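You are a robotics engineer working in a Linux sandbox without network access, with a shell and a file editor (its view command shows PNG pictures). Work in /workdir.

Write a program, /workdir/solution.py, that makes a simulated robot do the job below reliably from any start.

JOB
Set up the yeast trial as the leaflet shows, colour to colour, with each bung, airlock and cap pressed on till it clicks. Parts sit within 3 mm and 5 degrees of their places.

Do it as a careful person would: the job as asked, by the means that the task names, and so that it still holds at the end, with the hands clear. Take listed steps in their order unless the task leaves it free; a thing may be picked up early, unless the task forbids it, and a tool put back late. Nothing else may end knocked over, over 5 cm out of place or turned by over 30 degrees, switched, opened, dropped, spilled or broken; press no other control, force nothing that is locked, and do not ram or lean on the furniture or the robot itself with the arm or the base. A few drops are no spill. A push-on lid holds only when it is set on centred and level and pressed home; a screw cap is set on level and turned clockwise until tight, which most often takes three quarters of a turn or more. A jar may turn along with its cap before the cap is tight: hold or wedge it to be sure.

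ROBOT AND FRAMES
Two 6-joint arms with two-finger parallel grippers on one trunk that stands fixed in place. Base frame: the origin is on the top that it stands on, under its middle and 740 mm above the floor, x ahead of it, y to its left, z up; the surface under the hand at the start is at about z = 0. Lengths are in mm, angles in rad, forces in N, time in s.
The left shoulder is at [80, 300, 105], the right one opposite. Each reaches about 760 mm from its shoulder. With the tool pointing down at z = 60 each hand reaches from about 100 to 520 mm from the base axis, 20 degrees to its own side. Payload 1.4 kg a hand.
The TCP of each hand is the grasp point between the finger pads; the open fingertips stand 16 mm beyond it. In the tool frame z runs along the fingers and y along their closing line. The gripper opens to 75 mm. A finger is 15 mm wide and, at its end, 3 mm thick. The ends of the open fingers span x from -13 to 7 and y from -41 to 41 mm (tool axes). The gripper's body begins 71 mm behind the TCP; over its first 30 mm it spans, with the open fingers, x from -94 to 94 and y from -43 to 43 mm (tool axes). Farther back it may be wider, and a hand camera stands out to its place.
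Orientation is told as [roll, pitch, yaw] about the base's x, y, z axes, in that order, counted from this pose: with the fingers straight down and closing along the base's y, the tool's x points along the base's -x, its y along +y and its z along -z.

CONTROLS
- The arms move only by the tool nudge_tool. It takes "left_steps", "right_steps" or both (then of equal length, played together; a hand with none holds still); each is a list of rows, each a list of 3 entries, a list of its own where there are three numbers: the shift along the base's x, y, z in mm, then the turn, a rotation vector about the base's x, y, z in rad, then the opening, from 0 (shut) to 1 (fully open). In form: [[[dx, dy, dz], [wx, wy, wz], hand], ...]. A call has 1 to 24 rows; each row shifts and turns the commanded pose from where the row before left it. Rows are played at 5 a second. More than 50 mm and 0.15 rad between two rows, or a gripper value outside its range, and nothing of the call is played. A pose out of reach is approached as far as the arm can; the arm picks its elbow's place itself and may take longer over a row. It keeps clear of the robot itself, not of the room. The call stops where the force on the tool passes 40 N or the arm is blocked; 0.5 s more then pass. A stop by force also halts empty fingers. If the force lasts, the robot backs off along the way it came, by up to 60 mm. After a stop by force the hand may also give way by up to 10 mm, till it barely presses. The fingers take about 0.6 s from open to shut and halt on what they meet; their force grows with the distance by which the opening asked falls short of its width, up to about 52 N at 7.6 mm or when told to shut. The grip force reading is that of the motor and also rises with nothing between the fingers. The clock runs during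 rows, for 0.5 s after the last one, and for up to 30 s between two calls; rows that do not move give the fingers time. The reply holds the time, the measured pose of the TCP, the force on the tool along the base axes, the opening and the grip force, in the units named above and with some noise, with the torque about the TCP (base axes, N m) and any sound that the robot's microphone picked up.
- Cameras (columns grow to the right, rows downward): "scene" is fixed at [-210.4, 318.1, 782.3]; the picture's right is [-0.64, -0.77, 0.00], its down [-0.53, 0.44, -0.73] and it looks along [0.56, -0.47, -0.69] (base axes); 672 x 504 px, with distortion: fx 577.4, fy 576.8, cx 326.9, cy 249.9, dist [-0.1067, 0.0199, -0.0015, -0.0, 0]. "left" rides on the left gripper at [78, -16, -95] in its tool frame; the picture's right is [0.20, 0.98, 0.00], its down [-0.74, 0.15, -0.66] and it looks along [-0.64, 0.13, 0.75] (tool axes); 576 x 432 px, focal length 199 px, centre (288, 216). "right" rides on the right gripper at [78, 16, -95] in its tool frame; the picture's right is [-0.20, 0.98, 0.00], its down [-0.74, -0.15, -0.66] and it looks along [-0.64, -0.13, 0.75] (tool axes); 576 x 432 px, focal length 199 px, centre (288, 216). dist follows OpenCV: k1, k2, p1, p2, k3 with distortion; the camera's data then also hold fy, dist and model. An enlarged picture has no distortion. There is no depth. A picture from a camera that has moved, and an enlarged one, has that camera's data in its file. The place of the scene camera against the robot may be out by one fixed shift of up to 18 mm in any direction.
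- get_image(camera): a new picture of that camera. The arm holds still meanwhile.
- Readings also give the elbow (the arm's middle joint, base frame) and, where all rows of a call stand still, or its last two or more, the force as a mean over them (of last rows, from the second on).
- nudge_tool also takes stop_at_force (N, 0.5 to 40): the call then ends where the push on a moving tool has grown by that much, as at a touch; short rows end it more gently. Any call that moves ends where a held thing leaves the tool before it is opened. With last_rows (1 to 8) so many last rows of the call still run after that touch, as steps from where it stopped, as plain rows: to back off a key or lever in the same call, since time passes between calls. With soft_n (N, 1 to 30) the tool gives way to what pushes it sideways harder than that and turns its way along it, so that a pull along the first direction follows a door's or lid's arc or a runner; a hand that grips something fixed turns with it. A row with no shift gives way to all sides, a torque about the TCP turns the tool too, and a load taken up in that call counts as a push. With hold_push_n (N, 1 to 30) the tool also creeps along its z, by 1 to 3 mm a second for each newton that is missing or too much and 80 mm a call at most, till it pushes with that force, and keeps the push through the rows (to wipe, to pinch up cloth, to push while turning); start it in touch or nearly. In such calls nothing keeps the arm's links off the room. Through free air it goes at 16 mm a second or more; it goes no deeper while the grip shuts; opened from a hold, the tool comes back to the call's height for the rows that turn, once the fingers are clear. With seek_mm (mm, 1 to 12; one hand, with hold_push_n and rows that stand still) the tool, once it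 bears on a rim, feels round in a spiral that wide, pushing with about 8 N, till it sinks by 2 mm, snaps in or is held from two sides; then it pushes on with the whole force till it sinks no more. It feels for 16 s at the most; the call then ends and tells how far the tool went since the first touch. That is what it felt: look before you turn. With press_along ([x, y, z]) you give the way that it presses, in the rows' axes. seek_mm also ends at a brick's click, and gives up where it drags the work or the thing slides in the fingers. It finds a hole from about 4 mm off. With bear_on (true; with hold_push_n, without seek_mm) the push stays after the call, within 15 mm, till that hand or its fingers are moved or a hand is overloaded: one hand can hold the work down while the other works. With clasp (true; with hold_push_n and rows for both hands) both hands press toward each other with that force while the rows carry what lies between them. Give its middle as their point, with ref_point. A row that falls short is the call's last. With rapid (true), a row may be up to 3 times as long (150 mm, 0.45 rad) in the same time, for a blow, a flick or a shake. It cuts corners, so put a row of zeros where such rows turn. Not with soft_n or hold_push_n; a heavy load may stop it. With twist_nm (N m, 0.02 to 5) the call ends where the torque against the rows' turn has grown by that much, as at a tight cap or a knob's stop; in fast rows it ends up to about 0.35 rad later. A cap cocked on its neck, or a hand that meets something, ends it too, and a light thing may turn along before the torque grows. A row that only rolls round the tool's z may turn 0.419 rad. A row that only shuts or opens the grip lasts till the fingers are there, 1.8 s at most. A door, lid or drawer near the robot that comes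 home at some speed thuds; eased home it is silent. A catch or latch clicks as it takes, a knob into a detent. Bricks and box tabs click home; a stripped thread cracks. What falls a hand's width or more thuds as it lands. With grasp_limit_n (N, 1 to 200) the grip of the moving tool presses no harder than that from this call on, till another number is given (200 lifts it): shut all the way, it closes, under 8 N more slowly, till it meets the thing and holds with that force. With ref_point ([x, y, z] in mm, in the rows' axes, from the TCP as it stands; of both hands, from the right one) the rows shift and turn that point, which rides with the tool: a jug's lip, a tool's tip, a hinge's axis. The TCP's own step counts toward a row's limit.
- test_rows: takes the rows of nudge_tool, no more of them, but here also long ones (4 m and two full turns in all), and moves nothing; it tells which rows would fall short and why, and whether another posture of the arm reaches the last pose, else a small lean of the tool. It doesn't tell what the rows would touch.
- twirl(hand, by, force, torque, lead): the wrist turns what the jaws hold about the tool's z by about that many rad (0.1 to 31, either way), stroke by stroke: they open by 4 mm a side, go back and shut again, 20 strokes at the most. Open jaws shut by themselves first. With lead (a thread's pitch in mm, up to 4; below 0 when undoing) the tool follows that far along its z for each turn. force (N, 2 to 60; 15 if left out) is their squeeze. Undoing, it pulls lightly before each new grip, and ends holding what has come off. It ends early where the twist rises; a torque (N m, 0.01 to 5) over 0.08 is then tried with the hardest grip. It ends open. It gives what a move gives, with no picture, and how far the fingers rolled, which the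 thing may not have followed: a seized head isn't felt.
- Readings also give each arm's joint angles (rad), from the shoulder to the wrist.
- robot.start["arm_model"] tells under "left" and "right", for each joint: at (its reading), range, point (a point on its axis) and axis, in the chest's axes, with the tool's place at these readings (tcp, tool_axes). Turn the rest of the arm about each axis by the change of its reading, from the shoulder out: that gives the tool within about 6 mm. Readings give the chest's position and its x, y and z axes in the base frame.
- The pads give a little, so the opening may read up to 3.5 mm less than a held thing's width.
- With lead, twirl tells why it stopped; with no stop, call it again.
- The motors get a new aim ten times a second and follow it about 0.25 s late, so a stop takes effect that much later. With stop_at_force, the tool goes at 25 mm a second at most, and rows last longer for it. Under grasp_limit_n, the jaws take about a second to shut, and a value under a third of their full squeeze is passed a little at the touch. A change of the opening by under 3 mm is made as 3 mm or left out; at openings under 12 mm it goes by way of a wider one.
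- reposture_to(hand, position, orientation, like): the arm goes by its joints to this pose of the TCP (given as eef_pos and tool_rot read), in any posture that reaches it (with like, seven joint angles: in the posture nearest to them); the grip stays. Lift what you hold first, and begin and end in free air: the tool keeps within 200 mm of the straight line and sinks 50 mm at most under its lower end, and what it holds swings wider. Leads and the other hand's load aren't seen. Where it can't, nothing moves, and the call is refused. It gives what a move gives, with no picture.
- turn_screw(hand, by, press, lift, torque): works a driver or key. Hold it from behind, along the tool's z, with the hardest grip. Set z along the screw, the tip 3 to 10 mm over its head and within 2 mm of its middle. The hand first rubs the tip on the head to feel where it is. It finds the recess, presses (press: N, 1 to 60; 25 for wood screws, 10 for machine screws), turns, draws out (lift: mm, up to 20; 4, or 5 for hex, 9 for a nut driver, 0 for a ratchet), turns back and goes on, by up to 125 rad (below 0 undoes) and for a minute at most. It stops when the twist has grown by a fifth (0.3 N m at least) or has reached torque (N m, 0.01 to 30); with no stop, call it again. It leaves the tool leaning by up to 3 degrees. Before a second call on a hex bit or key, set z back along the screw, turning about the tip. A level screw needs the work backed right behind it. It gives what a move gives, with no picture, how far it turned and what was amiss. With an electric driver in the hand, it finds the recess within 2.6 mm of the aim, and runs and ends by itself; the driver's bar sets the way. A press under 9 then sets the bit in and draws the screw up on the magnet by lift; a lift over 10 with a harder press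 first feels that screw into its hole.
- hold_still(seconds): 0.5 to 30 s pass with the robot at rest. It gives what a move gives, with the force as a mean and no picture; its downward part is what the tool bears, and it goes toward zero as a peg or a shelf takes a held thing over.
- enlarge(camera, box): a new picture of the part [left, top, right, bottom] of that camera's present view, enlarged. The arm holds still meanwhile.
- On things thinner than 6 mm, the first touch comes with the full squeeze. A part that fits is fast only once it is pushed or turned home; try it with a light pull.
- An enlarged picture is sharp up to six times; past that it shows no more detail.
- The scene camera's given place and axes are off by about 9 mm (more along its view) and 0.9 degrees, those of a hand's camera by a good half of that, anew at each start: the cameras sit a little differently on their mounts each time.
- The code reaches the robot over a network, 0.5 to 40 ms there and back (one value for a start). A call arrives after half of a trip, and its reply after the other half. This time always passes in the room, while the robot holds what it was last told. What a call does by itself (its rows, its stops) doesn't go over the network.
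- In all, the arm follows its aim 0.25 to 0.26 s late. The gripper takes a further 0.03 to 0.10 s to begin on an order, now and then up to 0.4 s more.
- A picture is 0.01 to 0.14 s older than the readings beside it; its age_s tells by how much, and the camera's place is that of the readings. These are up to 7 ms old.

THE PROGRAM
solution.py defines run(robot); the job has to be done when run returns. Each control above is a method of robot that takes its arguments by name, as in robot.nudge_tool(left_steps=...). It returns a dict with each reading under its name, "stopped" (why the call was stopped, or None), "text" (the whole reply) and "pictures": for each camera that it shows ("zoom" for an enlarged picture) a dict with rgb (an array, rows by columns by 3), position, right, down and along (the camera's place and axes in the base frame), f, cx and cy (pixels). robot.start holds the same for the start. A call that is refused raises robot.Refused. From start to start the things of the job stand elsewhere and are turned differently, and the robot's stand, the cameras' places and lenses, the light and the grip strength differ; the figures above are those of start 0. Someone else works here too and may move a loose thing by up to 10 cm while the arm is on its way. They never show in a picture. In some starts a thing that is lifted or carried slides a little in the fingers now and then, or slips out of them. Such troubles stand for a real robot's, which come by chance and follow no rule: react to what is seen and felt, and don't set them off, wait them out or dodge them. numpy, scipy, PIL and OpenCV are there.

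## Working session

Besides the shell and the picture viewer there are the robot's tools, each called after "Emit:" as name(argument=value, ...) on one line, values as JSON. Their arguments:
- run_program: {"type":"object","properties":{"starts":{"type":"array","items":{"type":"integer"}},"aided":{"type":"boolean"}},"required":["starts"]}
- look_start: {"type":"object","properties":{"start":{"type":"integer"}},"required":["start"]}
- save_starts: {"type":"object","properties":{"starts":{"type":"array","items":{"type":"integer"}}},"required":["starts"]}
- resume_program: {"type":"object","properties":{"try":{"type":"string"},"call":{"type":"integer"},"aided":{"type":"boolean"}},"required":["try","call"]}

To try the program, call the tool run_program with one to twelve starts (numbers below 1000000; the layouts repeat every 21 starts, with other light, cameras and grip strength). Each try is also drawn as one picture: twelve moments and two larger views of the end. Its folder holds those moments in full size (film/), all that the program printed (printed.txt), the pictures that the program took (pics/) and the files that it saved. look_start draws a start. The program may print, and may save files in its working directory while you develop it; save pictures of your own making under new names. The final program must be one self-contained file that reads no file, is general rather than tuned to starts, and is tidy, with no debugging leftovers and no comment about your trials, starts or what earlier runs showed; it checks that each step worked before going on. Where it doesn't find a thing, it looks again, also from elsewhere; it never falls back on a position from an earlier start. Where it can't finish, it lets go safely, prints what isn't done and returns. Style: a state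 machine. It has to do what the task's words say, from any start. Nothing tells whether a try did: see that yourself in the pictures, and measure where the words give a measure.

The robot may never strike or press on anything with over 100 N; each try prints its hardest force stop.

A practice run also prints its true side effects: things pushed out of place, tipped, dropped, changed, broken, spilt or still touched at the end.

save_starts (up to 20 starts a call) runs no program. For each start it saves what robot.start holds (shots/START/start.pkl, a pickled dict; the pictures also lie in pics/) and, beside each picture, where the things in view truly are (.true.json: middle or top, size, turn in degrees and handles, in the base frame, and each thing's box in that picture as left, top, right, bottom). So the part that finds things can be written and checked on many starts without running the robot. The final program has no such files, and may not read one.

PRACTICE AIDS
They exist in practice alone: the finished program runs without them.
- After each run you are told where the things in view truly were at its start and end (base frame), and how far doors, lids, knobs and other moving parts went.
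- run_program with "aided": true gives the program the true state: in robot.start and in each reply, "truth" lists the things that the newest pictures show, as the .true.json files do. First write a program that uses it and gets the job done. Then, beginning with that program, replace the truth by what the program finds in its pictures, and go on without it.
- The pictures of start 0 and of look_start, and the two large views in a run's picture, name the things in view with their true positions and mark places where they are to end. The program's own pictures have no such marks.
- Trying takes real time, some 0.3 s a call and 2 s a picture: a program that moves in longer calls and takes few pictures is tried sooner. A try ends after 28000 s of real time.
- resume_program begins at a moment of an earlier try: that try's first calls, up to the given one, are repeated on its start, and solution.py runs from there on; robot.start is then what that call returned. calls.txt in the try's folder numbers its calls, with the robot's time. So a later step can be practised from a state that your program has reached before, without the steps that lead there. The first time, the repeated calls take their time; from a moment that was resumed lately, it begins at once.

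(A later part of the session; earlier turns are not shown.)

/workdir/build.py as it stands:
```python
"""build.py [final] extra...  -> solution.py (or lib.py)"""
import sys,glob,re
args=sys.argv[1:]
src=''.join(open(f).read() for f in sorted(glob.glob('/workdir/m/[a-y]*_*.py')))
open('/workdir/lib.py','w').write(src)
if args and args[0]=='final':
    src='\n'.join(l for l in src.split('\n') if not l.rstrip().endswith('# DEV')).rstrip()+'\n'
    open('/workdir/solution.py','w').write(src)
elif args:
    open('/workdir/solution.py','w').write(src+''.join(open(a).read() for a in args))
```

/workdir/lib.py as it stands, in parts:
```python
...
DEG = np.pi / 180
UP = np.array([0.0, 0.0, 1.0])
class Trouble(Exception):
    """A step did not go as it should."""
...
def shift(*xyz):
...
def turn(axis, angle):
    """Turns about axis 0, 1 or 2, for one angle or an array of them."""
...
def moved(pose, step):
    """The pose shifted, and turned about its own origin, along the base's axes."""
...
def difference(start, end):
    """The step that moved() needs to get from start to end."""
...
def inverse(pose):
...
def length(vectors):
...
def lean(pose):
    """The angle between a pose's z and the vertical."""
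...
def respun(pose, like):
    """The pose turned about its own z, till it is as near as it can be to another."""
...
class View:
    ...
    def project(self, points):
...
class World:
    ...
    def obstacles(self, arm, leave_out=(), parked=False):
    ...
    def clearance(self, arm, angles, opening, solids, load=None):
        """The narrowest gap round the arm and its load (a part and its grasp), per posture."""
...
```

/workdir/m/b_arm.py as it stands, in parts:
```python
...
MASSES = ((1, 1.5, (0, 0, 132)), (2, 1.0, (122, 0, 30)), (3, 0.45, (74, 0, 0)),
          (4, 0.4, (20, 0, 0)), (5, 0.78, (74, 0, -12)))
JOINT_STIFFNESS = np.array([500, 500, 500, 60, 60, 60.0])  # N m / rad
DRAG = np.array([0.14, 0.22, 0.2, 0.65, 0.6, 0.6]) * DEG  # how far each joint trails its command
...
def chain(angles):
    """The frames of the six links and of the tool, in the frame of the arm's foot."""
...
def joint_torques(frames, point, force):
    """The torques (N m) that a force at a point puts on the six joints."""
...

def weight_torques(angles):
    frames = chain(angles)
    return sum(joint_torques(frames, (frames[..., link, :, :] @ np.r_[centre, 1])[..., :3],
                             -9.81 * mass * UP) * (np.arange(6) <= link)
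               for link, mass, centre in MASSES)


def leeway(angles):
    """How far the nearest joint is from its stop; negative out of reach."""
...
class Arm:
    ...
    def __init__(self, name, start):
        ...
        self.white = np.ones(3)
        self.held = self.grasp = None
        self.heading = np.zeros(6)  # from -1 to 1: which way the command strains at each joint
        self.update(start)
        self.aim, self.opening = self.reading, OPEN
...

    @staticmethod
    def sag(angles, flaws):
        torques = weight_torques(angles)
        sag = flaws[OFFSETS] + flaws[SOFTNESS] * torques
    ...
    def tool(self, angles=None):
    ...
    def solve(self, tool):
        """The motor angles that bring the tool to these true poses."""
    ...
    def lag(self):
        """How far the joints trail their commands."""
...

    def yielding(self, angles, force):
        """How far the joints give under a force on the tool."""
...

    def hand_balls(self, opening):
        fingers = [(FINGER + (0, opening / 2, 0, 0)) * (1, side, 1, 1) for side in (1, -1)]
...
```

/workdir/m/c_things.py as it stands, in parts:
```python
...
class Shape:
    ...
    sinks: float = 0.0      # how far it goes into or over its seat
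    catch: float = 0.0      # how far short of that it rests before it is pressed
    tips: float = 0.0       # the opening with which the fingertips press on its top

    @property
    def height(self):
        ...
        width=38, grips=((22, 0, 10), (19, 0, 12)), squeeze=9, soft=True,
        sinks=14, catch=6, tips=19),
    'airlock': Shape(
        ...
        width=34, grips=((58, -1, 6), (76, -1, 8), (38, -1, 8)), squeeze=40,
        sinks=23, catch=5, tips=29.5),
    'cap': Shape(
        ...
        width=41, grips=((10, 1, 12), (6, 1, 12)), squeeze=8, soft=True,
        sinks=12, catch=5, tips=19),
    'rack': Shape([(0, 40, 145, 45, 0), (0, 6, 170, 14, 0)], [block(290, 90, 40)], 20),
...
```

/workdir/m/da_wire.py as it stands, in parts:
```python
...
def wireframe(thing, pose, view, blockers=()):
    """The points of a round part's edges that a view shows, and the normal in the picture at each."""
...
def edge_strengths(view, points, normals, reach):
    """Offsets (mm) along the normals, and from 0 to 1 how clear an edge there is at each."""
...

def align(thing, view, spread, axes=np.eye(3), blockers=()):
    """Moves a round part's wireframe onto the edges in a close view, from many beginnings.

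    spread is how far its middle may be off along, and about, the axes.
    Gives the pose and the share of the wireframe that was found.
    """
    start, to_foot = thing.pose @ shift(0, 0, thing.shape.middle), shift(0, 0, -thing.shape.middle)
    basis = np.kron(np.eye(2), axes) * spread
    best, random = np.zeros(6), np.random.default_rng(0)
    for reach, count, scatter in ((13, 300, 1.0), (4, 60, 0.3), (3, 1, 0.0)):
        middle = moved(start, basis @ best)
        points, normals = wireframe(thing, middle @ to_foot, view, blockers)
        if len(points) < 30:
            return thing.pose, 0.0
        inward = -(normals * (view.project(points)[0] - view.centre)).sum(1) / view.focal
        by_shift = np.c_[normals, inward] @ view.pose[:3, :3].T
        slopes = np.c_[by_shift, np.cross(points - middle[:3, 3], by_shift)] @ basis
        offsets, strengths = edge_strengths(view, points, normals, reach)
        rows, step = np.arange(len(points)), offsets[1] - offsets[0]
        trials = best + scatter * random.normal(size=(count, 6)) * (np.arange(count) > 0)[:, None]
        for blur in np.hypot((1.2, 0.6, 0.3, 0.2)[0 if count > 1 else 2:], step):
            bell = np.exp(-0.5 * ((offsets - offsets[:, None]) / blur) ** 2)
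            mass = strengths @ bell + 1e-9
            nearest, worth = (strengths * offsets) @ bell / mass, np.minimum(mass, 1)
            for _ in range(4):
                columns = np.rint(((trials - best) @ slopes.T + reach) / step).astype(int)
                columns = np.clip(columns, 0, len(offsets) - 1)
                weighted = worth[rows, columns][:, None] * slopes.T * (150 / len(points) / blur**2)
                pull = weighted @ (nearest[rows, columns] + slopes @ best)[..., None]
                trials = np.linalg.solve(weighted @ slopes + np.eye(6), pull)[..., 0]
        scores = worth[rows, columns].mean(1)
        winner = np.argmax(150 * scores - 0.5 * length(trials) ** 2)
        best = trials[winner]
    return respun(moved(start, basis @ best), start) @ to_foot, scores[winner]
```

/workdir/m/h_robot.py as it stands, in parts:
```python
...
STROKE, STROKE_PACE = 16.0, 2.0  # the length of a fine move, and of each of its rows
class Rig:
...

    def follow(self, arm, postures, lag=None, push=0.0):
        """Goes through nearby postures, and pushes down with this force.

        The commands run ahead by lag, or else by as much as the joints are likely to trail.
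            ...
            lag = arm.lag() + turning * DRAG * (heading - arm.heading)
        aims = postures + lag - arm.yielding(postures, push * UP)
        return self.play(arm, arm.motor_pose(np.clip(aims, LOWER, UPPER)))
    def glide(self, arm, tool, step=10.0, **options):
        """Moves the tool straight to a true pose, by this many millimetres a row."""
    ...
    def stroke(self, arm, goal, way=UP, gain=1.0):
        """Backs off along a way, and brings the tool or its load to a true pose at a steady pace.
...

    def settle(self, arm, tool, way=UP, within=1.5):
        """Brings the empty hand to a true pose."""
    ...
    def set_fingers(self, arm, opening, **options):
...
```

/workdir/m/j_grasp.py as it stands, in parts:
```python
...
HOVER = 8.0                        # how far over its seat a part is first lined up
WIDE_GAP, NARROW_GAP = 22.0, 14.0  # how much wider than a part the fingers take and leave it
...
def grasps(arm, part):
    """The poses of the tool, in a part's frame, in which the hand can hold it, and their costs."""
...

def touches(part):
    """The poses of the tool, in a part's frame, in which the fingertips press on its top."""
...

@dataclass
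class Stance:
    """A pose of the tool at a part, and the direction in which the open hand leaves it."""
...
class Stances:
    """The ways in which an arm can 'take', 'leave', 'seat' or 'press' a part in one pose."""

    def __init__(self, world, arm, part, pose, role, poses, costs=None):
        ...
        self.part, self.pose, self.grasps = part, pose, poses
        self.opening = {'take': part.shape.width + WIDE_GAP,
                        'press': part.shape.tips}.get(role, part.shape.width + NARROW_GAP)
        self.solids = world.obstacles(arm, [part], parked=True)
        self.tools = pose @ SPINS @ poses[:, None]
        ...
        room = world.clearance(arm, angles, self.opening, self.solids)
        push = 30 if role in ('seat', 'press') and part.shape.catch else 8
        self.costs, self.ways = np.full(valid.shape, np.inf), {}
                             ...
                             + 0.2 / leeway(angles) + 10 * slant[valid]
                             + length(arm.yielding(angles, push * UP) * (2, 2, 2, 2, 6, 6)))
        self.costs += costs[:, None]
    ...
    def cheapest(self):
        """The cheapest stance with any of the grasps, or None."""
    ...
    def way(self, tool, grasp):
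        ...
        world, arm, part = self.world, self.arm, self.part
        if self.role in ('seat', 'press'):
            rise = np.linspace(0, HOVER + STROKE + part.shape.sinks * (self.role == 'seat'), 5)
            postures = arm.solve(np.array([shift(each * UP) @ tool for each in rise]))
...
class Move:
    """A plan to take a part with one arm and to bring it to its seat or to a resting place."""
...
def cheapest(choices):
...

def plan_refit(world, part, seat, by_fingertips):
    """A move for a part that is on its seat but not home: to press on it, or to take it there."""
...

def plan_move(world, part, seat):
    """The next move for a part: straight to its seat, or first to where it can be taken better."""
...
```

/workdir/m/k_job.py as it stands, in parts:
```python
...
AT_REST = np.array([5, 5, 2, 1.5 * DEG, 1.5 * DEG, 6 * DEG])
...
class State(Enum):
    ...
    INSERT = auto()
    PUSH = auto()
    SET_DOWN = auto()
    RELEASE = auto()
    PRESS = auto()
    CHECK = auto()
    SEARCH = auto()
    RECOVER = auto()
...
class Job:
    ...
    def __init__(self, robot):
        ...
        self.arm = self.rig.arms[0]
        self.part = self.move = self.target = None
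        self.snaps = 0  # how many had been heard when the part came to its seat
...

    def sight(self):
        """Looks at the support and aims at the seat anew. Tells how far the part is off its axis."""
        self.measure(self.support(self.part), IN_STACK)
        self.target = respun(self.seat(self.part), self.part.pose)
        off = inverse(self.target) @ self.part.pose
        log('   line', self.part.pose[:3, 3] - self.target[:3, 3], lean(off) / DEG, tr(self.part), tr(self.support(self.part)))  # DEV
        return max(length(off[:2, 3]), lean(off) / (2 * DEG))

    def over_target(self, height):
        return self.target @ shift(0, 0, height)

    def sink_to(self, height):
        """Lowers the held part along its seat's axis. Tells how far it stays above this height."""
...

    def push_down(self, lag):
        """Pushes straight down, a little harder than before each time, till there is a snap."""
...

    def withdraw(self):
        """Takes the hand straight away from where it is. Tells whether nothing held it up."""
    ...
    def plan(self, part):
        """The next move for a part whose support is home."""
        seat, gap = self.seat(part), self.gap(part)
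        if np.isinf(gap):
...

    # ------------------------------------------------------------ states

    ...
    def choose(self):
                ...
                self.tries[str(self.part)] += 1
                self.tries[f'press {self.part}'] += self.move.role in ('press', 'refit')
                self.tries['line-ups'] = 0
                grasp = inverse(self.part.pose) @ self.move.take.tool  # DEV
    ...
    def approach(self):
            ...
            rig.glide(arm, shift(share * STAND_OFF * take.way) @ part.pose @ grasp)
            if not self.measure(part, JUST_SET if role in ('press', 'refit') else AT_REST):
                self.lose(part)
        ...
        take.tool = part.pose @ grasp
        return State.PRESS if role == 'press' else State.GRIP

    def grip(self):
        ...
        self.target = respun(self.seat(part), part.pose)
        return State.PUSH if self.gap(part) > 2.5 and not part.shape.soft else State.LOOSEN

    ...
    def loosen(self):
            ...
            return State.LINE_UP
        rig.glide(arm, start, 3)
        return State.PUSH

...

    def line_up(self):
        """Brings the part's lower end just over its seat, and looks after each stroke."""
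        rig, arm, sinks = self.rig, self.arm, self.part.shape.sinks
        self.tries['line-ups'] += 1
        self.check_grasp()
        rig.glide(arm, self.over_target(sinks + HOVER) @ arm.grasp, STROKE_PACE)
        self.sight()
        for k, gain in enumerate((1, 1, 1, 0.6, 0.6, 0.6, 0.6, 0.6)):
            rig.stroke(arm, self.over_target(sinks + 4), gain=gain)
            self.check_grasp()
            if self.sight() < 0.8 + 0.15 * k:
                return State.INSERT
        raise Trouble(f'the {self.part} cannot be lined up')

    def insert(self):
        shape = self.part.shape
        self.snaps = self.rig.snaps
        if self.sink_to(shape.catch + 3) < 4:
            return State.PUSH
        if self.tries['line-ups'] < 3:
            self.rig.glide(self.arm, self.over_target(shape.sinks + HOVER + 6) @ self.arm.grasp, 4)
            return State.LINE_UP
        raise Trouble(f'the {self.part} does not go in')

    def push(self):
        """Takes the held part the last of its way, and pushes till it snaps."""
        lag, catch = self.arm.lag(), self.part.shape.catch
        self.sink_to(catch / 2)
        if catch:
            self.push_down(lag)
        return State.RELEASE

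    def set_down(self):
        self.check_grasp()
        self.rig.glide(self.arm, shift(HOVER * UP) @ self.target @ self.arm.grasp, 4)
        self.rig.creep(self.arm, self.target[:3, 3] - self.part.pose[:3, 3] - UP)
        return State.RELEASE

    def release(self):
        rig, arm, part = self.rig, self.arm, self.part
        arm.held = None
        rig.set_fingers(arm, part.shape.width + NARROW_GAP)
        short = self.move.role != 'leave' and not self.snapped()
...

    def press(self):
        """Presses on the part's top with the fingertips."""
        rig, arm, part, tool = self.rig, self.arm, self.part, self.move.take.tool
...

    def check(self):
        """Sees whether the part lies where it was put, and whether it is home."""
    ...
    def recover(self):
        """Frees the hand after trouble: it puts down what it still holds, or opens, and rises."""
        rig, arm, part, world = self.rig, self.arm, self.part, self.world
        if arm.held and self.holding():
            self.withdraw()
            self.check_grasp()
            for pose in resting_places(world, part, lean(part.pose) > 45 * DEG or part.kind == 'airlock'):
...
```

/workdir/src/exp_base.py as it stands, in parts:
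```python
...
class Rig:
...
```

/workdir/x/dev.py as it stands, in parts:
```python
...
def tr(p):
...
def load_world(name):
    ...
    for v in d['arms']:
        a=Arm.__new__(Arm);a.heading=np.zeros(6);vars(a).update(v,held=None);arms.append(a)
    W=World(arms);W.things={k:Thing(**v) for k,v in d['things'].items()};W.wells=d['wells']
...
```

View /workdir/tmp/a.png

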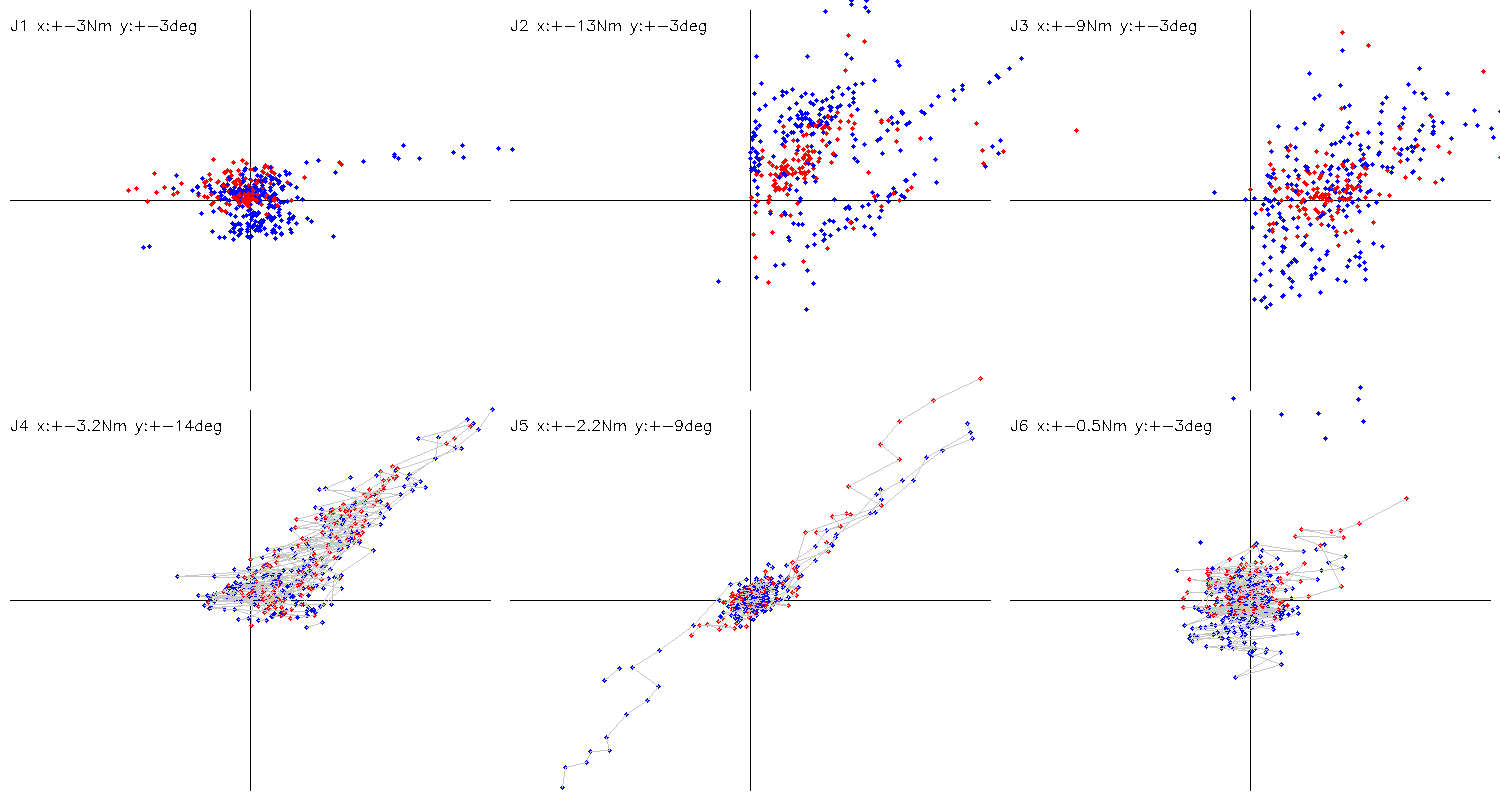

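```bash
cd /workdir && ./lg 025 498 548 'push' 200; ./lg 025 949 980 'measure red bung' 170
```

```text
[498 613s]    measure red bottle 0.58 0.71 [382.9  94.3  72.7] lean 0.2 d [-0.2  0.1 -0.6] T0:[371.0, 94.0, 72.0] tilt 0 yaw 177.0
[498 613s]    check [ 0.7  0.9 -0.4] -0.38 False False
[498 613s] CHOOSE red bung
[498 613s]    move red bung right refit 0.0 tilt 50.0 [53.8 15.8  1.6 23.9 -9.6 11.7]
[498 613s] APPROACH red bung
[503 627s]    measure red bung 0.97 1.0 [385.   93.7 135.9] lean 0.0 d [ 1.2 -0.8 -0.5] T0:[372.0, 94.0, 136.0] tilt 0 yaw 48.0
[505 628s]    measure red bung 0.97 1.0 [384.3  93.8 135.4] lean 0.1 d [-0.7  0.1 -0.5] T0:[372.0, 94.0, 136.0] tilt 0 yaw 48.0
[505 628s] GRIP red bung
[509 638s]    settle [ 0.5 -1.8  0.6] [-0.1 -0.1 -0.4] 3 [-0.4 -0.5 -0.3 -0.2 -0.2 -0.6]
[510 639s]    grip 37.4 6.0 [ 0.4 -0.1  1.4]
[510 639s] LOOSEN red bung
[512 641s]    measure red bottle 0.68 0.83 [383.7  93.5  72.9] lean 0.2 d [ 0.8 -0.8 -5.8] T0:[371.0, 94.0, 72.0] tilt 0 yaw 177.0
[513 643s] LINE_UP red bung
[514 643s]    measure red bung 0.95 1.0 [382.3  94.4 166.5] lean 1.4 d [-0.8  0.3  0.5] T0:[370.0, 95.0, 165.0] tilt 0 yaw 49.0
[516 644s]    measure red bottle 0.67 0.79 [383.3  93.6  71.1] lean 0.1 d [ 0.2 -0.9 -1.6] T0:[371.0, 94.0, 72.0] tilt 0 yaw 177.0
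[516 644s]    line [-1.3  0.1 23.9] 0.43 T0:[370.0, 94.0, 159.0] tilt 1 yaw 49.0 T0:[371.0, 94.0, 72.0] tilt 0 yaw 177.0
[518 647s]    measure red bung 0.96 1.0 [383.   89.4 150.5] lean 1.1 d [-0.1 -0.   0.4] T0:[371.0, 90.0, 150.0] tilt 2 yaw 49.0
[519 647s]    measure red bottle 0.67 0.83 [383.4  93.5  71.9] lean 0.1 d [ 0.2 -0.1  0.9] T0:[371.0, 94.0, 72.0] tilt 0 yaw 177.0
[519 647s]    line [-0.5 -4.4 14.6] 1.13 T0:[371.0, 90.0, 150.0] tilt 2 yaw 49.0 T0:[371.0, 94.0, 72.0] tilt 0 yaw 177.0
[521 650s]    measure red bung 0.74 1.0 [375.1  89.  156.2] lean 0.4 d [-7.1 -5.1  2. ] T0:[371.0, 95.0, 154.0] tilt 2 yaw 49.0
[522 650s]    measure red bottle 0.66 0.81 [383.6  93.4  71.9] lean 0.2 d [ 0.4 -0.  -0. ] T0:[371.0, 94.0, 72.0] tilt 0 yaw 177.0
[522 650s]    line [-8.3 -4.3 20.3] 0.43 T0:[371.0, 95.0, 154.0] tilt 2 yaw 49.0 T0:[371.0, 94.0, 72.0] tilt 0 yaw 177.0
[524 653s]    measure red bung 0.71 1.0 [382.7  91.7 154.4] lean 0.4 d [-2.  -1.9 -0.1] T0:[381.0, 99.0, 152.0] tilt 2 yaw 49.0
[525 653s]    measure red bottle 0.7 0.77 [383.1  93.6  71.9] lean 0.1 d [-0.6  0.1 -0. ] T0:[371.0, 94.0, 72.0] tilt 0 yaw 177.0
[525 653s]    line [-0.2 -1.9 18.5] 0.34 T0:[381.0, 99.0, 152.0] tilt 2 yaw 49.0 T0:[371.0, 94.0, 72.0] tilt 0 yaw 177.0
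[527 655s]    measure red bung 0.74 1.0 [379.3  93.6 153.2] lean 0.3 d [-3.4  0.2  0.2] T0:[380.0, 101.0, 150.0] tilt 2 yaw 49.0
[528 655s]    measure red bottle 0.71 0.79 [383.7  94.4  72.7] lean 0.8 d [0.2 0.1 0.7] T0:[372.0, 95.0, 72.0] tilt 1 yaw 176.0
[528 655s]    line [-4.6 -1.4 16.5] 1.14 T0:[380.0, 101.0, 150.0] tilt 2 yaw 49.0 T0:[372.0, 95.0, 72.0] tilt 1 yaw 176.0
[530 658s]    measure red bung 0.79 1.0 [376.9  92.6 153.6] lean 0.5 d [-4.5 -0.7  0.1] T0:[382.0, 101.0, 151.0] tilt 2 yaw 49.0
[531 658s]    measure red bottle 0.72 0.77 [383.   93.8  71.9] lean 0.1 d [-0.3  0.1 -0.8] T0:[371.0, 94.0, 72.0] tilt 0 yaw 176.0
[531 658s]    line [-6.2 -1.2 17.8] 0.62 T0:[383.0, 101.0, 151.0] tilt 2 yaw 49.0 T0:[371.0, 94.0, 72.0] tilt 0 yaw 176.0
[533 661s]    measure red bung 0.8 1.0 [379.8  92.4 153.6] lean 0.5 d [-0.8 -0.7  0.4] T0:[386.0, 101.0, 150.0] tilt 2 yaw 49.0
[534 661s]    measure red bottle 0.69 0.74 [383.2  93.7  72.1] lean 0.1 d [0.2 0.  0.2] T0:[371.0, 94.0, 72.0] tilt 0 yaw 176.0
[534 661s]    line [-3.3 -1.2 17.6] 0.59 T0:[386.0, 102.0, 150.0] tilt 2 yaw 49.0 T0:[371.0, 94.0, 72.0] tilt 0 yaw 176.0
[536 664s]    measure red bung 0.82 0.86 [377.8  91.4 151.1] lean 1.2 d [-4.1 -1.6 -2.2] T0:[388.0, 102.0, 150.0] tilt 2 yaw 49.0
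[537 664s]    measure red bottle 0.72 0.72 [383.5  94.3  72.8] lean 0.6 d [ 0.  -0.   0.7] T0:[371.0, 95.0, 72.0] tilt 1 yaw 177.0
[537 664s]    line [-6.2 -3.4 14.4] 1.06 T0:[389.0, 102.0, 150.0] tilt 2 yaw 49.0 T0:[371.0, 95.0, 72.0] tilt 1 yaw 177.0
[539 667s]    measure red bung 0.73 0.93 [383.   93.6 157.9] lean 0.1 d [1.3 0.2 1.4] T0:[392.0, 103.0, 156.0] tilt 2 yaw 49.0
[540 667s]    measure red bottle 0.74 0.69 [383.   93.7  71.6] lean 0.1 d [-0.3 -0.1 -1.2] T0:[371.0, 94.0, 72.0] tilt 0 yaw 177.0
[540 667s]    line [-0.1 -0.1 22.4] 0.17 T0:[392.0, 104.0, 156.0] tilt 2 yaw 49.0 T0:[371.0, 94.0, 72.0] tilt 0 yaw 177.0
[540 667s] INSERT red bung
[541 670s]    in 9 [5.3 5.1 3.5] [ 1.8 -1.1  0.1] F [1.8 1.9 3.5] w 36.8 T0:[395.0, 108.0, 148.0] tilt 16 yaw 54.0 T0:[371.0, 94.0, 72.0] tilt 0 yaw 176.0
[541 670s] PUSH red bung
[542 672s]    in 3.0 [6.3 8.1 3.5] [ 2.3 -1.6  0. ] F [0.5 1.3 3.7] w 35.3 T0:[396.0, 109.0, 145.0] tilt 30 yaw 65.0 T0:[370.0, 94.0, 72.0] tilt 1 yaw 176.0
[546 675s] RELEASE red bung
[547 675s] SOUND heard: thud
[548 677s] CHECK red bung
[949 1166s]    grip 36.4 12.5 [-0.2 -0.2  0.6]
[949 1166s] LOOSEN red bung
[951 1168s]    measure red bottle 0.7 0.85 [383.4  93.7  72.6] lean 0.2 d [-0.2  0.4 -6.4] T0:[371.0, 94.0, 72.0] tilt 0 yaw -178.0
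[952 1169s] LINE_UP red bung
[955 1171s]    measure red bottle 0.72 0.83 [383.3  93.6  71.8] lean 0.1 d [-0.4  0.2 -0.8] T0:[371.0, 94.0, 72.0] tilt 0 yaw -178.0
[955 1171s]    line [-0.2 -1.2 24.2] 0.49 T0:[371.0, 93.0, 160.0] tilt 1 yaw -28.0 T0:[371.0, 94.0, 72.0] tilt 0 yaw -178.0
[958 1174s]    measure red bottle 0.69 0.85 [383.5  93.7  71.6] lean 0.1 d [ 0.3  0.1 -0.2] T0:[371.0, 94.0, 72.0] tilt 0 yaw -178.0
[958 1174s]    line [ -6.3 -11.5  18.4] 0.69 T0:[371.0, 89.0, 152.0] tilt 2 yaw -28.0 T0:[371.0, 94.0, 72.0] tilt 0 yaw -178.0
[961 1177s]    measure red bottle 0.71 0.79 [383.4  94.   71.9] lean 0.1 d [-0.1  0.3  0.2] T0:[371.0, 94.0, 72.0] tilt 0 yaw -178.0
[961 1177s]    line [-3.4 -1.4 16.9] 0.5 T0:[377.0, 101.0, 150.0] tilt 2 yaw -28.0 T0:[371.0, 94.0, 72.0] tilt 0 yaw -178.0
[964 1180s]    measure red bottle 0.74 0.77 [383.7  94.3  72.5] lean 0.5 d [-0.  -0.2  0.6] T0:[371.0, 95.0, 72.0] tilt 1 yaw -178.0
[964 1180s]    line [-2.1 -1.4 16.4] 0.59 T0:[381.0, 102.0, 150.0] tilt 2 yaw -28.0 T0:[371.0, 95.0, 72.0] tilt 1 yaw -178.0
[967 1182s]    measure red bottle 0.73 0.75 [383.2  93.7  72.2] lean 0.1 d [-0.1 -0.2 -0.3] T0:[371.0, 94.0, 72.0] tilt 0 yaw -178.0
[967 1182s]    line [-3.4 -1.5 17.3] 0.18 T0:[382.0, 102.0, 150.0] tilt 2 yaw -28.0 T0:[371.0, 94.0, 72.0] tilt 0 yaw -178.0
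[970 1185s]    measure red bottle 0.73 0.7 [383.1  93.9  71.9] lean 0.0 d [-0.2  0.3 -0.3] T0:[371.0, 94.0, 72.0] tilt 0 yaw -178.0
[970 1185s]    line [ 1.6  1.  18.9] 0.19 T0:[384.0, 103.0, 152.0] tilt 2 yaw -28.0 T0:[371.0, 94.0, 72.0] tilt 0 yaw -178.0
[973 1188s]    measure red bottle 0.72 0.74 [383.1  93.5  72.3] lean 0.1 d [ 0.1 -0.3  0.4] T0:[371.0, 94.0, 72.0] tilt 0 yaw -178.0
[973 1188s]    line [ 3.   1.  18.3] 0.59 T0:[383.0, 102.0, 151.0] tilt 3 yaw -28.0 T0:[371.0, 94.0, 72.0] tilt 0 yaw -178.0
[976 1191s]    measure red bottle 0.72 0.75 [383.3  94.1  72.5] lean 0.2 d [0.1 0.4 0.2] T0:[371.0, 94.0, 72.0] tilt 0 yaw -178.0
[976 1191s]    line [-3.9 -1.4 17.2] 0.24 T0:[382.0, 103.0, 150.0] tilt 2 yaw -28.0 T0:[371.0, 94.0, 72.0] tilt 0 yaw -178.0
[979 1194s]    measure red bottle 0.71 0.7 [383.2  93.8  71.7] lean 0.1 d [-0.1 -0.2 -0.8] T0:[371.0, 94.0, 72.0] tilt 0 yaw -178.0
[979 1194s]    line [ 3.7  1.8 19.3] 0.85 T0:[385.0, 102.0, 152.0] tilt 2 yaw -28.0 T0:[371.0, 94.0, 72.0] tilt 0 yaw -178.0
[979 1194s] TROUBLE the red bung cannot be lined up
[979 1194s] RECOVER red bung
```

```bash
cd /workdir && ./py tmp/sh.py 025 514-541
```

```text
(no output)
```

View /workdir/tmp/a.png

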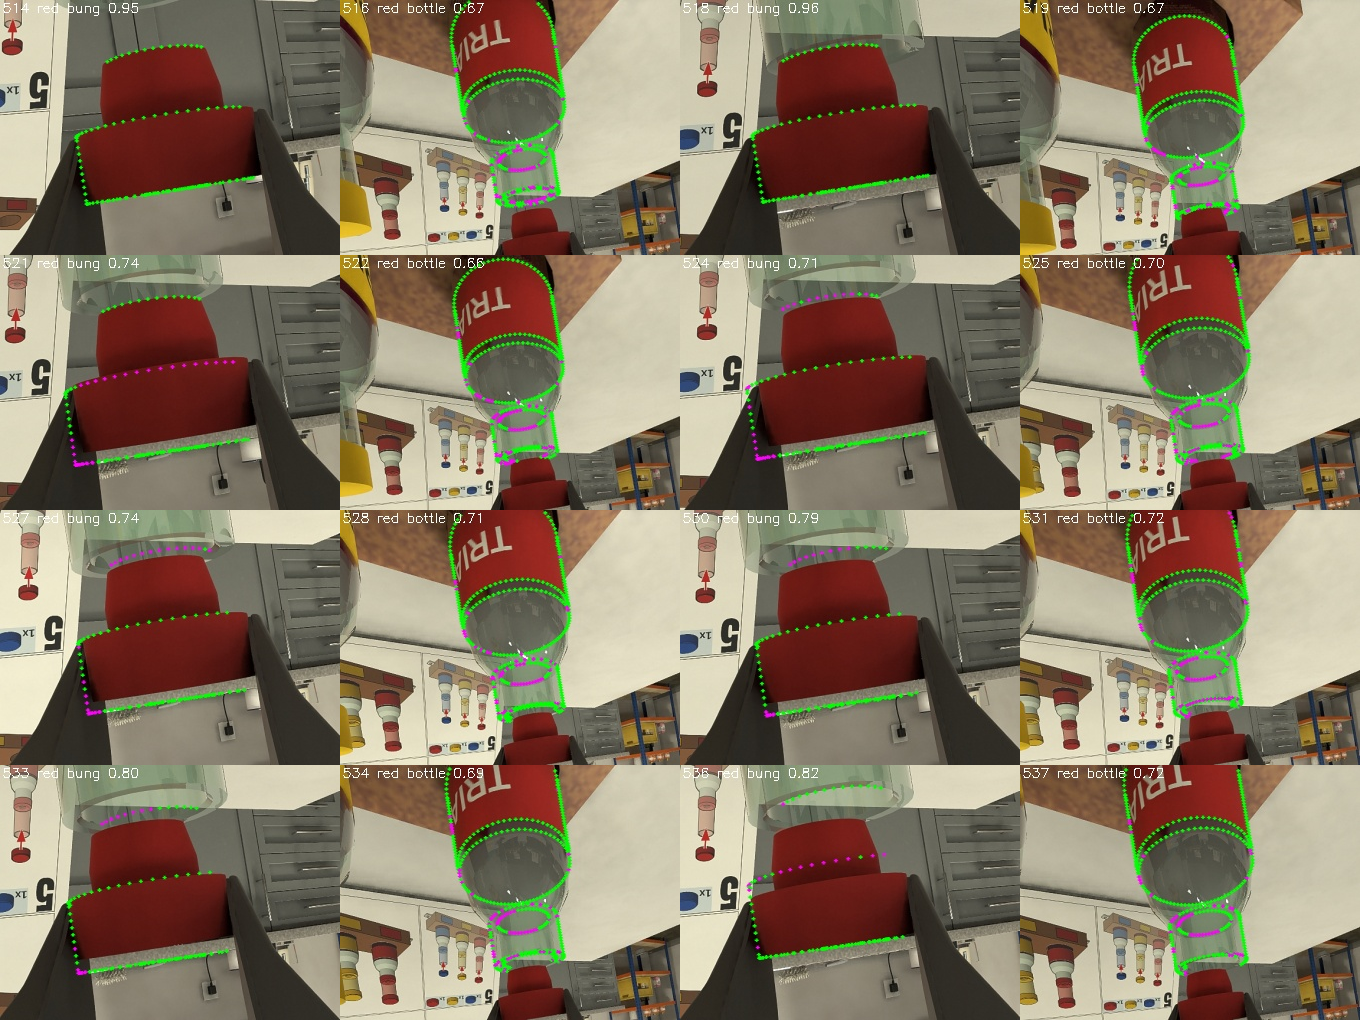

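```bash
cd /workdir && cat > tmp/ed.py <<'EOF'
def sub(path, old, new, count=1):
    path='/workdir/m/'+path
    s=open(path).read()
    assert old in s, (path, old)
    open(path,'w').write(s.replace(old,new,count))
def between(path, a, b, new):
    path='/workdir/m/'+path
    s=open(path).read()
    i=s.index(a); j=s.index(b,i) if b else len(s)
    open(path,'w').write(s[:i]+new+s[j:])
EOF
cp -r m tmp/m_bak4; PYTHONPATH=tmp python3 - <<'EOF'
from ed import *
sub('b_arm.py','[500, 500, 500, 60, 60, 60.0]','[400, 350, 500, 13.5, 13.5, 13.5]')
sub('b_arm.py','''def weight_torques(angles):
    frames = chain(angles)
    return sum(joint_torques(frames, (frames[..., link, :, :] @ np.r_[centre, 1])[..., :3],
                             -9.81 * mass * UP) * (np.arange(6) <= link)
               for link, mass, centre in MASSES)
''','''def load_torques(angles, push, gravity=9.81):
    """The torques of the arm's weight, and of what the tool meets as it pushes down."""
    frames = chain(angles)
    forces = [(link, -gravity * mass, centre) for link, mass, centre in MASSES] + [(6, push, (0, 0, 0))]
    return sum(joint_torques(frames, (frames[..., link, :, :] @ np.r_[centre, 1])[..., :3], force * UP)
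               * (np.arange(6) <= link) for link, force, centre in forces if force)


def yielding(angles, push):
    """How far the motors give way as the tool pushes down with this force."""
    return load_torques(angles, push, 0) / JOINT_STIFFNESS
''')
sub('b_arm.py','''    @staticmethod
    def sag(angles, flaws):
        torques = weight_torques(angles)''','''    def sag(self, angles, flaws):
        torques = load_torques(angles, self.push)''')
sub('b_arm.py','''        self.held = self.grasp = None
''','''        self.held = self.grasp = None
        self.push = 0.0             # the force with which it is told to push down
''')
between('b_arm.py','    def yielding(self','    def hand_balls','')
sub('../x/dev.py','a.heading=np.zeros(6);vars(a)','a.heading=np.zeros(6);a.push=0.0;vars(a)')

sub('c_things.py','''    catch: float = 0.0      # how far short of that it rests before it is pressed
    tips: float = 0.0       # the opening with which the fingertips press on its top
''','''    catch: float = 0.0      # how far short of that it may rest before it is pressed
    force: float = 0.0      # the hardest push, and the squeeze, with which it is pressed
    twist: float = 0.0      # how far it is twisted in its seat if it does not snap
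''')
sub('c_things.py','sinks=14, catch=6, tips=19','sinks=14, catch=6, force=27, twist=75 * DEG')
sub('c_things.py','sinks=23, catch=5, tips=29.5','sinks=24, catch=3, force=24')
sub('c_things.py','sinks=12, catch=5, tips=19','sinks=11, catch=3, force=15')

sub('h_robot.py','''    def follow(self, arm, postures, lag=None, push=0.0):
        """Goes through nearby postures, and pushes down with this force.
''','''    def follow(self, arm, postures, lag=None):
        """Goes through nearby postures. Tells whether nothing stopped the arm.
''')
sub('h_robot.py','aims = postures + lag - arm.yielding(postures, push * UP)','aims = postures + lag - yielding(postures, arm.push)')
sub('h_robot.py','''    def settle(self''','''    def bear(self, arm, tools, push, lag):
        """Pushes down with this force while the tool goes through true poses, at any height."""
        tools = np.array(tools)
        tools[:, 2, 3] = arm.tool()[2, 3]
        arm.push = push
        return self.follow(arm, arm.solve(tools), lag)

    def settle(self''')

between('j_grasp.py','def touches(part)','@dataclass\nclass Stance','')
sub('j_grasp.py',"""can 'take', 'leave', 'seat' or 'press' a part""","""can 'take', 'leave' or 'seat' a part""")
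sub('j_grasp.py','''        self.opening = {'take': part.shape.width + WIDE_GAP,
                        'press': part.shape.tips}.get(role, part.shape.width + NARROW_GAP)
''','''        self.opening = part.shape.width + (WIDE_GAP if role == 'take' else NARROW_GAP)
''')
sub('j_grasp.py',"push = 30 if role in ('seat', 'press') and part.shape.catch else 8","push = max(3, part.shape.force * (role == 'seat'))")
sub('j_grasp.py',"length(arm.yielding(angles, push * UP) * (2, 2, 2, 2, 6, 6)))","length(yielding(angles, push) * (6, 6, 6, 6, 12, 12)))")
sub('j_grasp.py',"""        if self.role in ('seat', 'press'):
            rise = np.linspace(0, HOVER + STROKE + part.shape.sinks * (self.role == 'seat'), 5)""","""        if self.role == 'seat':
            rise = np.linspace(0, part.shape.sinks + HOVER + STROKE, 5)""")
between('j_grasp.py','def plan_refit','def plan_move','''def plan_refit(world, part, seat):
    """A move that takes hold of a part that is on its seat but not home."""
    stance = cheapest(Stances(world, arm, part, part.pose, 'seat', *grasps(arm, part)).cheapest()
                      for arm in world.arms)
    return stance and Move(0.0, part, stance, seat, 'refit')


''')

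between('da_wire.py','def align(','\x00' and None,'''def align(thing, view, spread, axes=np.eye(3), blockers=()):
    """Moves a round part's wireframe onto the edges in a close view.

    spread is how far its middle may be off along, and about, the axes.
    Gives the pose and the share of the wireframe that was found.
    """
    start, to_foot = thing.pose @ shift(0, 0, thing.shape.middle), shift(0, 0, -thing.shape.middle)
    basis, random = np.kron(np.eye(2), axes) * spread, np.random.default_rng(0)

    def refine(best, reach, count, scatter, blurs):
        """The best step from a number of beginnings round the last one, and its score."""
        middle = moved(start, basis @ best)
        points, normals = wireframe(thing, middle @ to_foot, view, blockers)
        if len(points) < 30:
            return best, 0.0
        pixels, depth = view.project(points)
        weights = 1 / (cdist(pixels, pixels) < 0.9 * view.focal / depth).sum(1)
        weights /= weights.sum()
        inward = -(normals * (pixels - view.centre)).sum(1) / view.focal
        by_shift = np.c_[normals, inward] @ view.pose[:3, :3].T
        slopes = np.c_[by_shift, np.cross(points - middle[:3, 3], by_shift)] @ basis
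        offsets, strengths = edge_strengths(view, points, normals, reach)
        rows, step = np.arange(len(points)), offsets[1] - offsets[0]
        trials = best + scatter * random.normal(size=(count, 6)) * (np.arange(count) > 0)[:, None]
        for blur in np.hypot(blurs, step):
            bell = np.exp(-0.5 * ((offsets - offsets[:, None]) / blur) ** 2)
            mass = strengths @ bell + 1e-9
            nearest, worth = (strengths * offsets) @ bell / mass, np.minimum(mass, 1) * weights[:, None]
            for _ in range(4):
                columns = np.rint(((trials - best) @ slopes.T + reach) / step).astype(int)
                columns = np.clip(columns, 0, len(offsets) - 1)
                weighted = worth[rows, columns][:, None] * slopes.T * (150 / blur**2)
                pull = weighted @ (nearest[rows, columns] + slopes @ best)[..., None]
                trials = np.linalg.solve(weighted @ slopes + np.eye(6), pull)[..., 0]
        scores = worth[rows, columns].sum(1)
        winner = np.argmax(150 * scores - 0.5 * length(trials) ** 2)
        return trials[winner], scores[winner]

    far = refine(np.zeros(6), 13, 300, 1.0, (1.2, 0.6, 0.3, 0.2))[0]
    beginnings = (refine(far, 4, 60, 0.3, (1.2, 0.6, 0.3, 0.2))[0],
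                  refine(np.zeros(6), 4, 40, 0.15, (0.5, 0.3, 0.2))[0])
    best, score = max((refine(each, 3, 1, 0.0, (0.3, 0.2)) for each in beginnings),
                      key=lambda result: 150 * result[1] - length(result[0]) ** 2)
    return respun(moved(start, basis @ best), start) @ to_foot, score
''')

sub('k_job.py','    PRESS = auto()\n','')
sub('k_job.py','    PUSH = auto()\n','    PRESS = auto()\n    TWIST = auto()\n')
between('k_job.py','    def sight(self)','    def over_target','''    def sight(self):
        """Looks at the support, and aims at the seat anew."""
        self.measure(self.support(self.part), IN_STACK)
        self.target = respun(self.seat(self.part), self.part.pose)
        log('   line', self.part.pose[:3, 3] - self.target[:3, 3], lean(inverse(self.target) @ self.part.pose) / DEG, tr(self.part), tr(self.support(self.part)))  # DEV

    def misalignment(self):
        """How far the held part is off its seat's axis, with two degrees counted as a millimetre."""
        off = inverse(self.target) @ self.part.pose
        return max(length(off[:2, 3]), lean(off) / (2 * DEG))

''')
between('k_job.py','    def push_down(self','    def withdraw','''    def press_on(self, tools, push):
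        """Pushes the held part down. Tells whether it is still to be pressed."""
        free = self.rig.bear(self.arm, tools, push, self.lag)
        off = difference(tools[-1], self.arm.tool())  # DEV
        log('   push', push, 'off', off[:3], off[3:] / DEG, 'F', self.arm.force, 'w', self.arm.width, tr(self.part), tr(self.support(self.part)))  # DEV
        return free and not self.snapped() and self.part.pose[2, 3] > self.target[2, 3] - 8

''')
between('k_job.py','''        seat, gap = self.seat(part), self.gap(part)''','    # ------------------------------------------------------------ states','''        planner = plan_move if np.isinf(self.gap(part)) else plan_refit
        return planner(self.world, part, self.seat(part))

''')
sub('k_job.py',"""self.tries[f'press {self.part}'] += self.move.role in ('press', 'refit')""","""self.tries[f'refit {self.part}'] += self.move.role == 'refit'""")
sub('k_job.py',"""self.tries['line-ups'] = 0""","""self.tries['line-ups'] = self.tries['twists'] = 0""")
sub('k_job.py',"""JUST_SET if role in ('press', 'refit') else AT_REST""","""JUST_SET if role == 'refit' else AT_REST""")
sub('k_job.py',"""State.PRESS if role == 'press' else State.GRIP""","""State.GRIP""")
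sub('k_job.py',"""        return State.PUSH if self.gap(part) > 2.5 and not part.shape.soft else State.LOOSEN""","""        return State.PRESS if self.tries[f'refit {part}'] % 3 else State.LOOSEN""")
sub('k_job.py',"""        rig.glide(arm, start, 3)
        return State.PUSH""","""        rig.glide(arm, start, 3)
        return State.PRESS""")
between('k_job.py','    def line_up(self)','    def set_down','''    def line_up(self):
        """Brings the part's lower end just over its seat, and looks after each stroke."""
        rig, arm, sinks = self.rig, self.arm, self.part.shape.sinks
        self.tries['line-ups'] += 1
        self.check_grasp()
        rig.glide(arm, self.over_target(sinks + HOVER + STROKE / 2) @ arm.grasp, 4)
        for k, gain in enumerate((1, 1, 1, 0.6, 0.6, 0.6, 0.6, 0.6, 0.6)):
            rig.stroke(arm, self.over_target(sinks + (HOVER / 2 if k else HOVER)), gain=gain)
            self.sight()
            if k and self.misalignment() < 0.7 + 0.15 * k:
                self.check_grasp()
                if self.misalignment() < 1.0 + 0.15 * k:
                    return State.INSERT
        raise Trouble(f'the {self.part} cannot be lined up')

    def insert(self):
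        shape = self.part.shape
        self.snaps = self.rig.snaps
        if self.sink_to(shape.catch + 3) < 4:
            return State.PRESS
        if self.tries['line-ups'] < 3:
            self.rig.glide(self.arm, self.over_target(shape.sinks + HOVER + 6) @ self.arm.grasp, 4)
            return State.LINE_UP
        raise Trouble(f'the {self.part} does not go in')

    def press(self):
        """Takes the held part the last of its way, and pushes harder and harder till it snaps."""
        arm, shape = self.arm, self.part.shape
        if not self.tries['twists']:
            if shape.force > shape.squeeze:
                self.rig.set_fingers(arm, 0, grasp_limit_n=shape.force)
            self.lag = arm.lag()
            self.sink_to(shape.catch / 2)
            self.hold = arm.tool()
        for push in np.arange(3, shape.force + 1, 3):
            if not self.press_on([self.hold], push):
                return State.RELEASE
        return State.TWIST if shape.twist and not self.tries['twists'] else State.RELEASE

    def twist(self):
        """Turns the part in its seat, under a light push, till it snaps."""
        arm, part, axis = self.arm, self.part, shift(self.target[:3, 3])
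        self.tries['twists'] += 1
        self.press_on([self.hold], 4)
        solids = self.world.obstacles(arm, [self.support(part)])
        for _ in range(round(part.shape.twist / (15 * DEG))):
            tools = axis @ turn(2, np.linspace(0, -15 * DEG, 5)[1:]) @ inverse(axis) @ self.hold
            postures = arm.solve(tools)
            if (leeway(postures).min() < 0.03
                    or self.world.clearance(arm, postures, arm.width, solids).min() < 3):
                break
            self.hold = tools[-1]
            if not self.press_on(tools, 4):
                return State.RELEASE
        return State.PRESS

''')
sub('k_job.py','''        arm.held = None
        rig.set_fingers(arm, part.shape.width + NARROW_GAP)''','''        if arm.push:
            rig.bear(arm, [arm.tool()], 0, self.lag)
        arm.held = None
        rig.set_fingers(arm, part.shape.width + NARROW_GAP)''')
between('k_job.py','''    def press(self):
        """Presses on the part's top''','    def check(self)','')
sub('k_job.py',"self.part = self.move = self.target = None","self.part = self.move = self.target = self.hold = self.lag = None")
sub('k_job.py',"""        rig, arm, part, world = self.rig, self.arm, self.part, self.world
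        if arm.held and self.holding():""","""        rig, arm, part, world = self.rig, self.arm, self.part, self.world
        if arm.push:
            return State.RELEASE
        if arm.held and self.holding():""")
EOF
grep -n "weight_torques\|\.yielding\|State.PUSH" m/* x/dev.py tmp/w.py tmp/dv.py; cat tmp/dv.py; cat tmp/q9.py | head -30
```

```text
from lib import *
exec(open('x/dev.py').read())
import glob,json,sys
def load(run):
    d=pickle.load(open(run+'/survey.pkl','rb'));arms=[Arm(h,d['start']) for h in ('left','right')]
    return d,arms,[cooked(r,arms) for r in d['views']]
def truth(s):
    T={}
    for f in glob.glob(f'shots/{s%21}/pics/*.true.json'):
        for t in json.load(open(f))['things']: T[t['name'].replace('trial ','').replace('dust ','')]=t
    return T
def sheet(ims,cols,f='tmp/a.png'):
    ims=list(ims);ims+=[ims[0]*0]*(-len(ims)%cols);cv2.imwrite(f,np.vstack([np.hstack(ims[i:i+cols]) for i in range(0,len(ims),cols)]))
import lib
for _n in ('log','trace','shot','tr','ctr'): setattr(lib,_n,globals()[_n])
def fitfile(run,pat,state=None):
    W=load_world(state or open('resume.txt').read().strip());out=[]
    for f in sorted(glob.glob(f'runs/{run}/fits/{pat}.pkl')):
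        d=pickle.load(open(f,'rb'));t=Thing(d['kind'],d['colour'],d['prior']);V=[cooked(r,W.arms) for r in d['views']]
        d['n']=int(f.split('/')[-1][:4]);d['tool']=V[0].arm.tool();out.append((d,t,V))
    return W,out
def setup(d,t,V):
    v=V[-1];v.arm.held=t if d['held'] else (d.get('load') and Thing(*d['load'])) or None
    v.arm.angles=v.arm.motor_angles(v.reading)
    B=[Thing(*b) for b in d['blockers']] if 'blockers' in d else [v.arm.held] if v.arm.held and not d['held'] else []
    sp=(IN_HAND,d['tool'][:3,:3]) if d['held'] else (IN_STACK,np.eye(3)) if t.pose[2,3]>5 and lean(t.pose)<.3 else (AT_REST,np.eye(3))
    return v,sp,B
from dv import *
for run in sys.argv[1:]:
  W,F=fitfile(run,'*')
  for d,t,V in F:
    if t.kind=='rack': continue
    v,sp,B=setup(d,t,V);c=coloured_share(t,d['pose'],v,B);T=d['truth'].get(str(t))
    e=np.array((d['pose']@[0,0,t.shape.height/2,1])[:3])-T['centre']-(12.5,0,0) if T else np.zeros(3)
    if c<.7 or length(e)>6: print(run,d['n'],t,d['held'],round(d['score'],2),round(c,2),e)
```

```bash
cd /workdir && cat > tmp/q10.py <<'EOF'
from dv import *
import collections
E=collections.defaultdict(list);t0=time.time()
for run in sys.argv[1:]:
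  W,F=fitfile(run,'*')
  for d,t,V in F[::1]:
    if t.kind=='rack' or (t.kind=='bottle' and d['n']%4): continue
    v,sp,B=setup(d,t,V);T=d['truth'].get(str(t));pose,score=align(t,v,*sp,B)
    e=[np.array((p@[0,0,t.shape.height/2,1])[:3])-T['centre']-(12.3,0,0.5) for p in (d['prior'],d['pose'],pose)]
    if length(e[0])<5: E[t.kind,d['held']].append((length(e[1]),length(e[2]),d['score'],score))
    if length(e[0])<5 and (length(e[1]-e[2])>1.2): print(d['n'],t,d['held'],round(d['score'],2),round(score,2),*e)
for k,e in E.items(): e=np.array(e);print(k,len(e),np.sqrt((e[:,:2]**2).mean(0))*10,e[:,2:].min(0)*100,e[:,2:].mean(0)*100)
print(time.time()-t0)
EOF
timeout 550 ./py tmp/q10.py 025_start1
```

```text
521 red bung True 0.74 0.95 [-0.8 -0.6 -0.3] [-8.2 -6.   1.7] [-0.6 -0.8 -0.7]
766 blue bung False 0.96 0.37 [ 0.  -0.9  0.2] [-0.7  0.4 -0.5] [0.4 1.5 0.7]
776 blue bottle False 0.7 0.49 [ 0.9  0.9 -2.2] [-0.4 -0.4  0.9] [-0.5 -0.5 -0.5]
907 red bung True 0.78 0.9 [-1.9 -0.6 -0.3] [-13.   -6.1   2.1] [-1.9 -1.1 -0.2]
919 red bung True 0.82 0.9 [-1.7 -0.7  0. ] [-6.4 -3.9  1.7] [-1.4 -1.2  0.3]
957 red bung True 0.76 0.93 [-0.4 -0.5 -0.9] [-6.3 -6.7  0.5] [-0.7 -0.3 -1.2]
1005 yellow bung False 0.74 0.97 [ 0.7 -0.6 -0.6] [-4.8  1.2 -1.5] [ 0.3  0.  -0.4]
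1032 yellow bung False 0.81 0.93 [ 0.3  0.4 -0.5] [-1.7 -0.1 -0.7] [ 0.4  0.2 -0.1]
1053 yellow airlock False 0.58 0.58 [1.3 0.4 0.5] [1.3 0.2 0.5] [ 0.5 -0.1  1.4]
('bung', False) 63 [14.2 12.6] [74.  36.7] [91.2 92.5]
('bung', True) 63 [30.4 14.4] [73.5 75.4] [89.5 91.9]
('bottle', False) 22 [10.6 10.4] [54.2 49.2] [64.1 64.3]
('airlock', False) 7 [14.1 14.3] [52.3 51.5] [58.8 58.7]
('airlock', True) 6 [14.5 15. ] [56.3 58. ] [58.6 59.6]
('cap', False) 3 [12.2 12.3] [73.7 74.7] [77.3 79.8]
('cap', True) 4 [9.6 9.7] [85.8 85. ] [86.  85.9]
43.58444166183472
```

```bash
cd /workdir && python3 build.py x/dev.py x/r1.py
```

```text
(no output)
```

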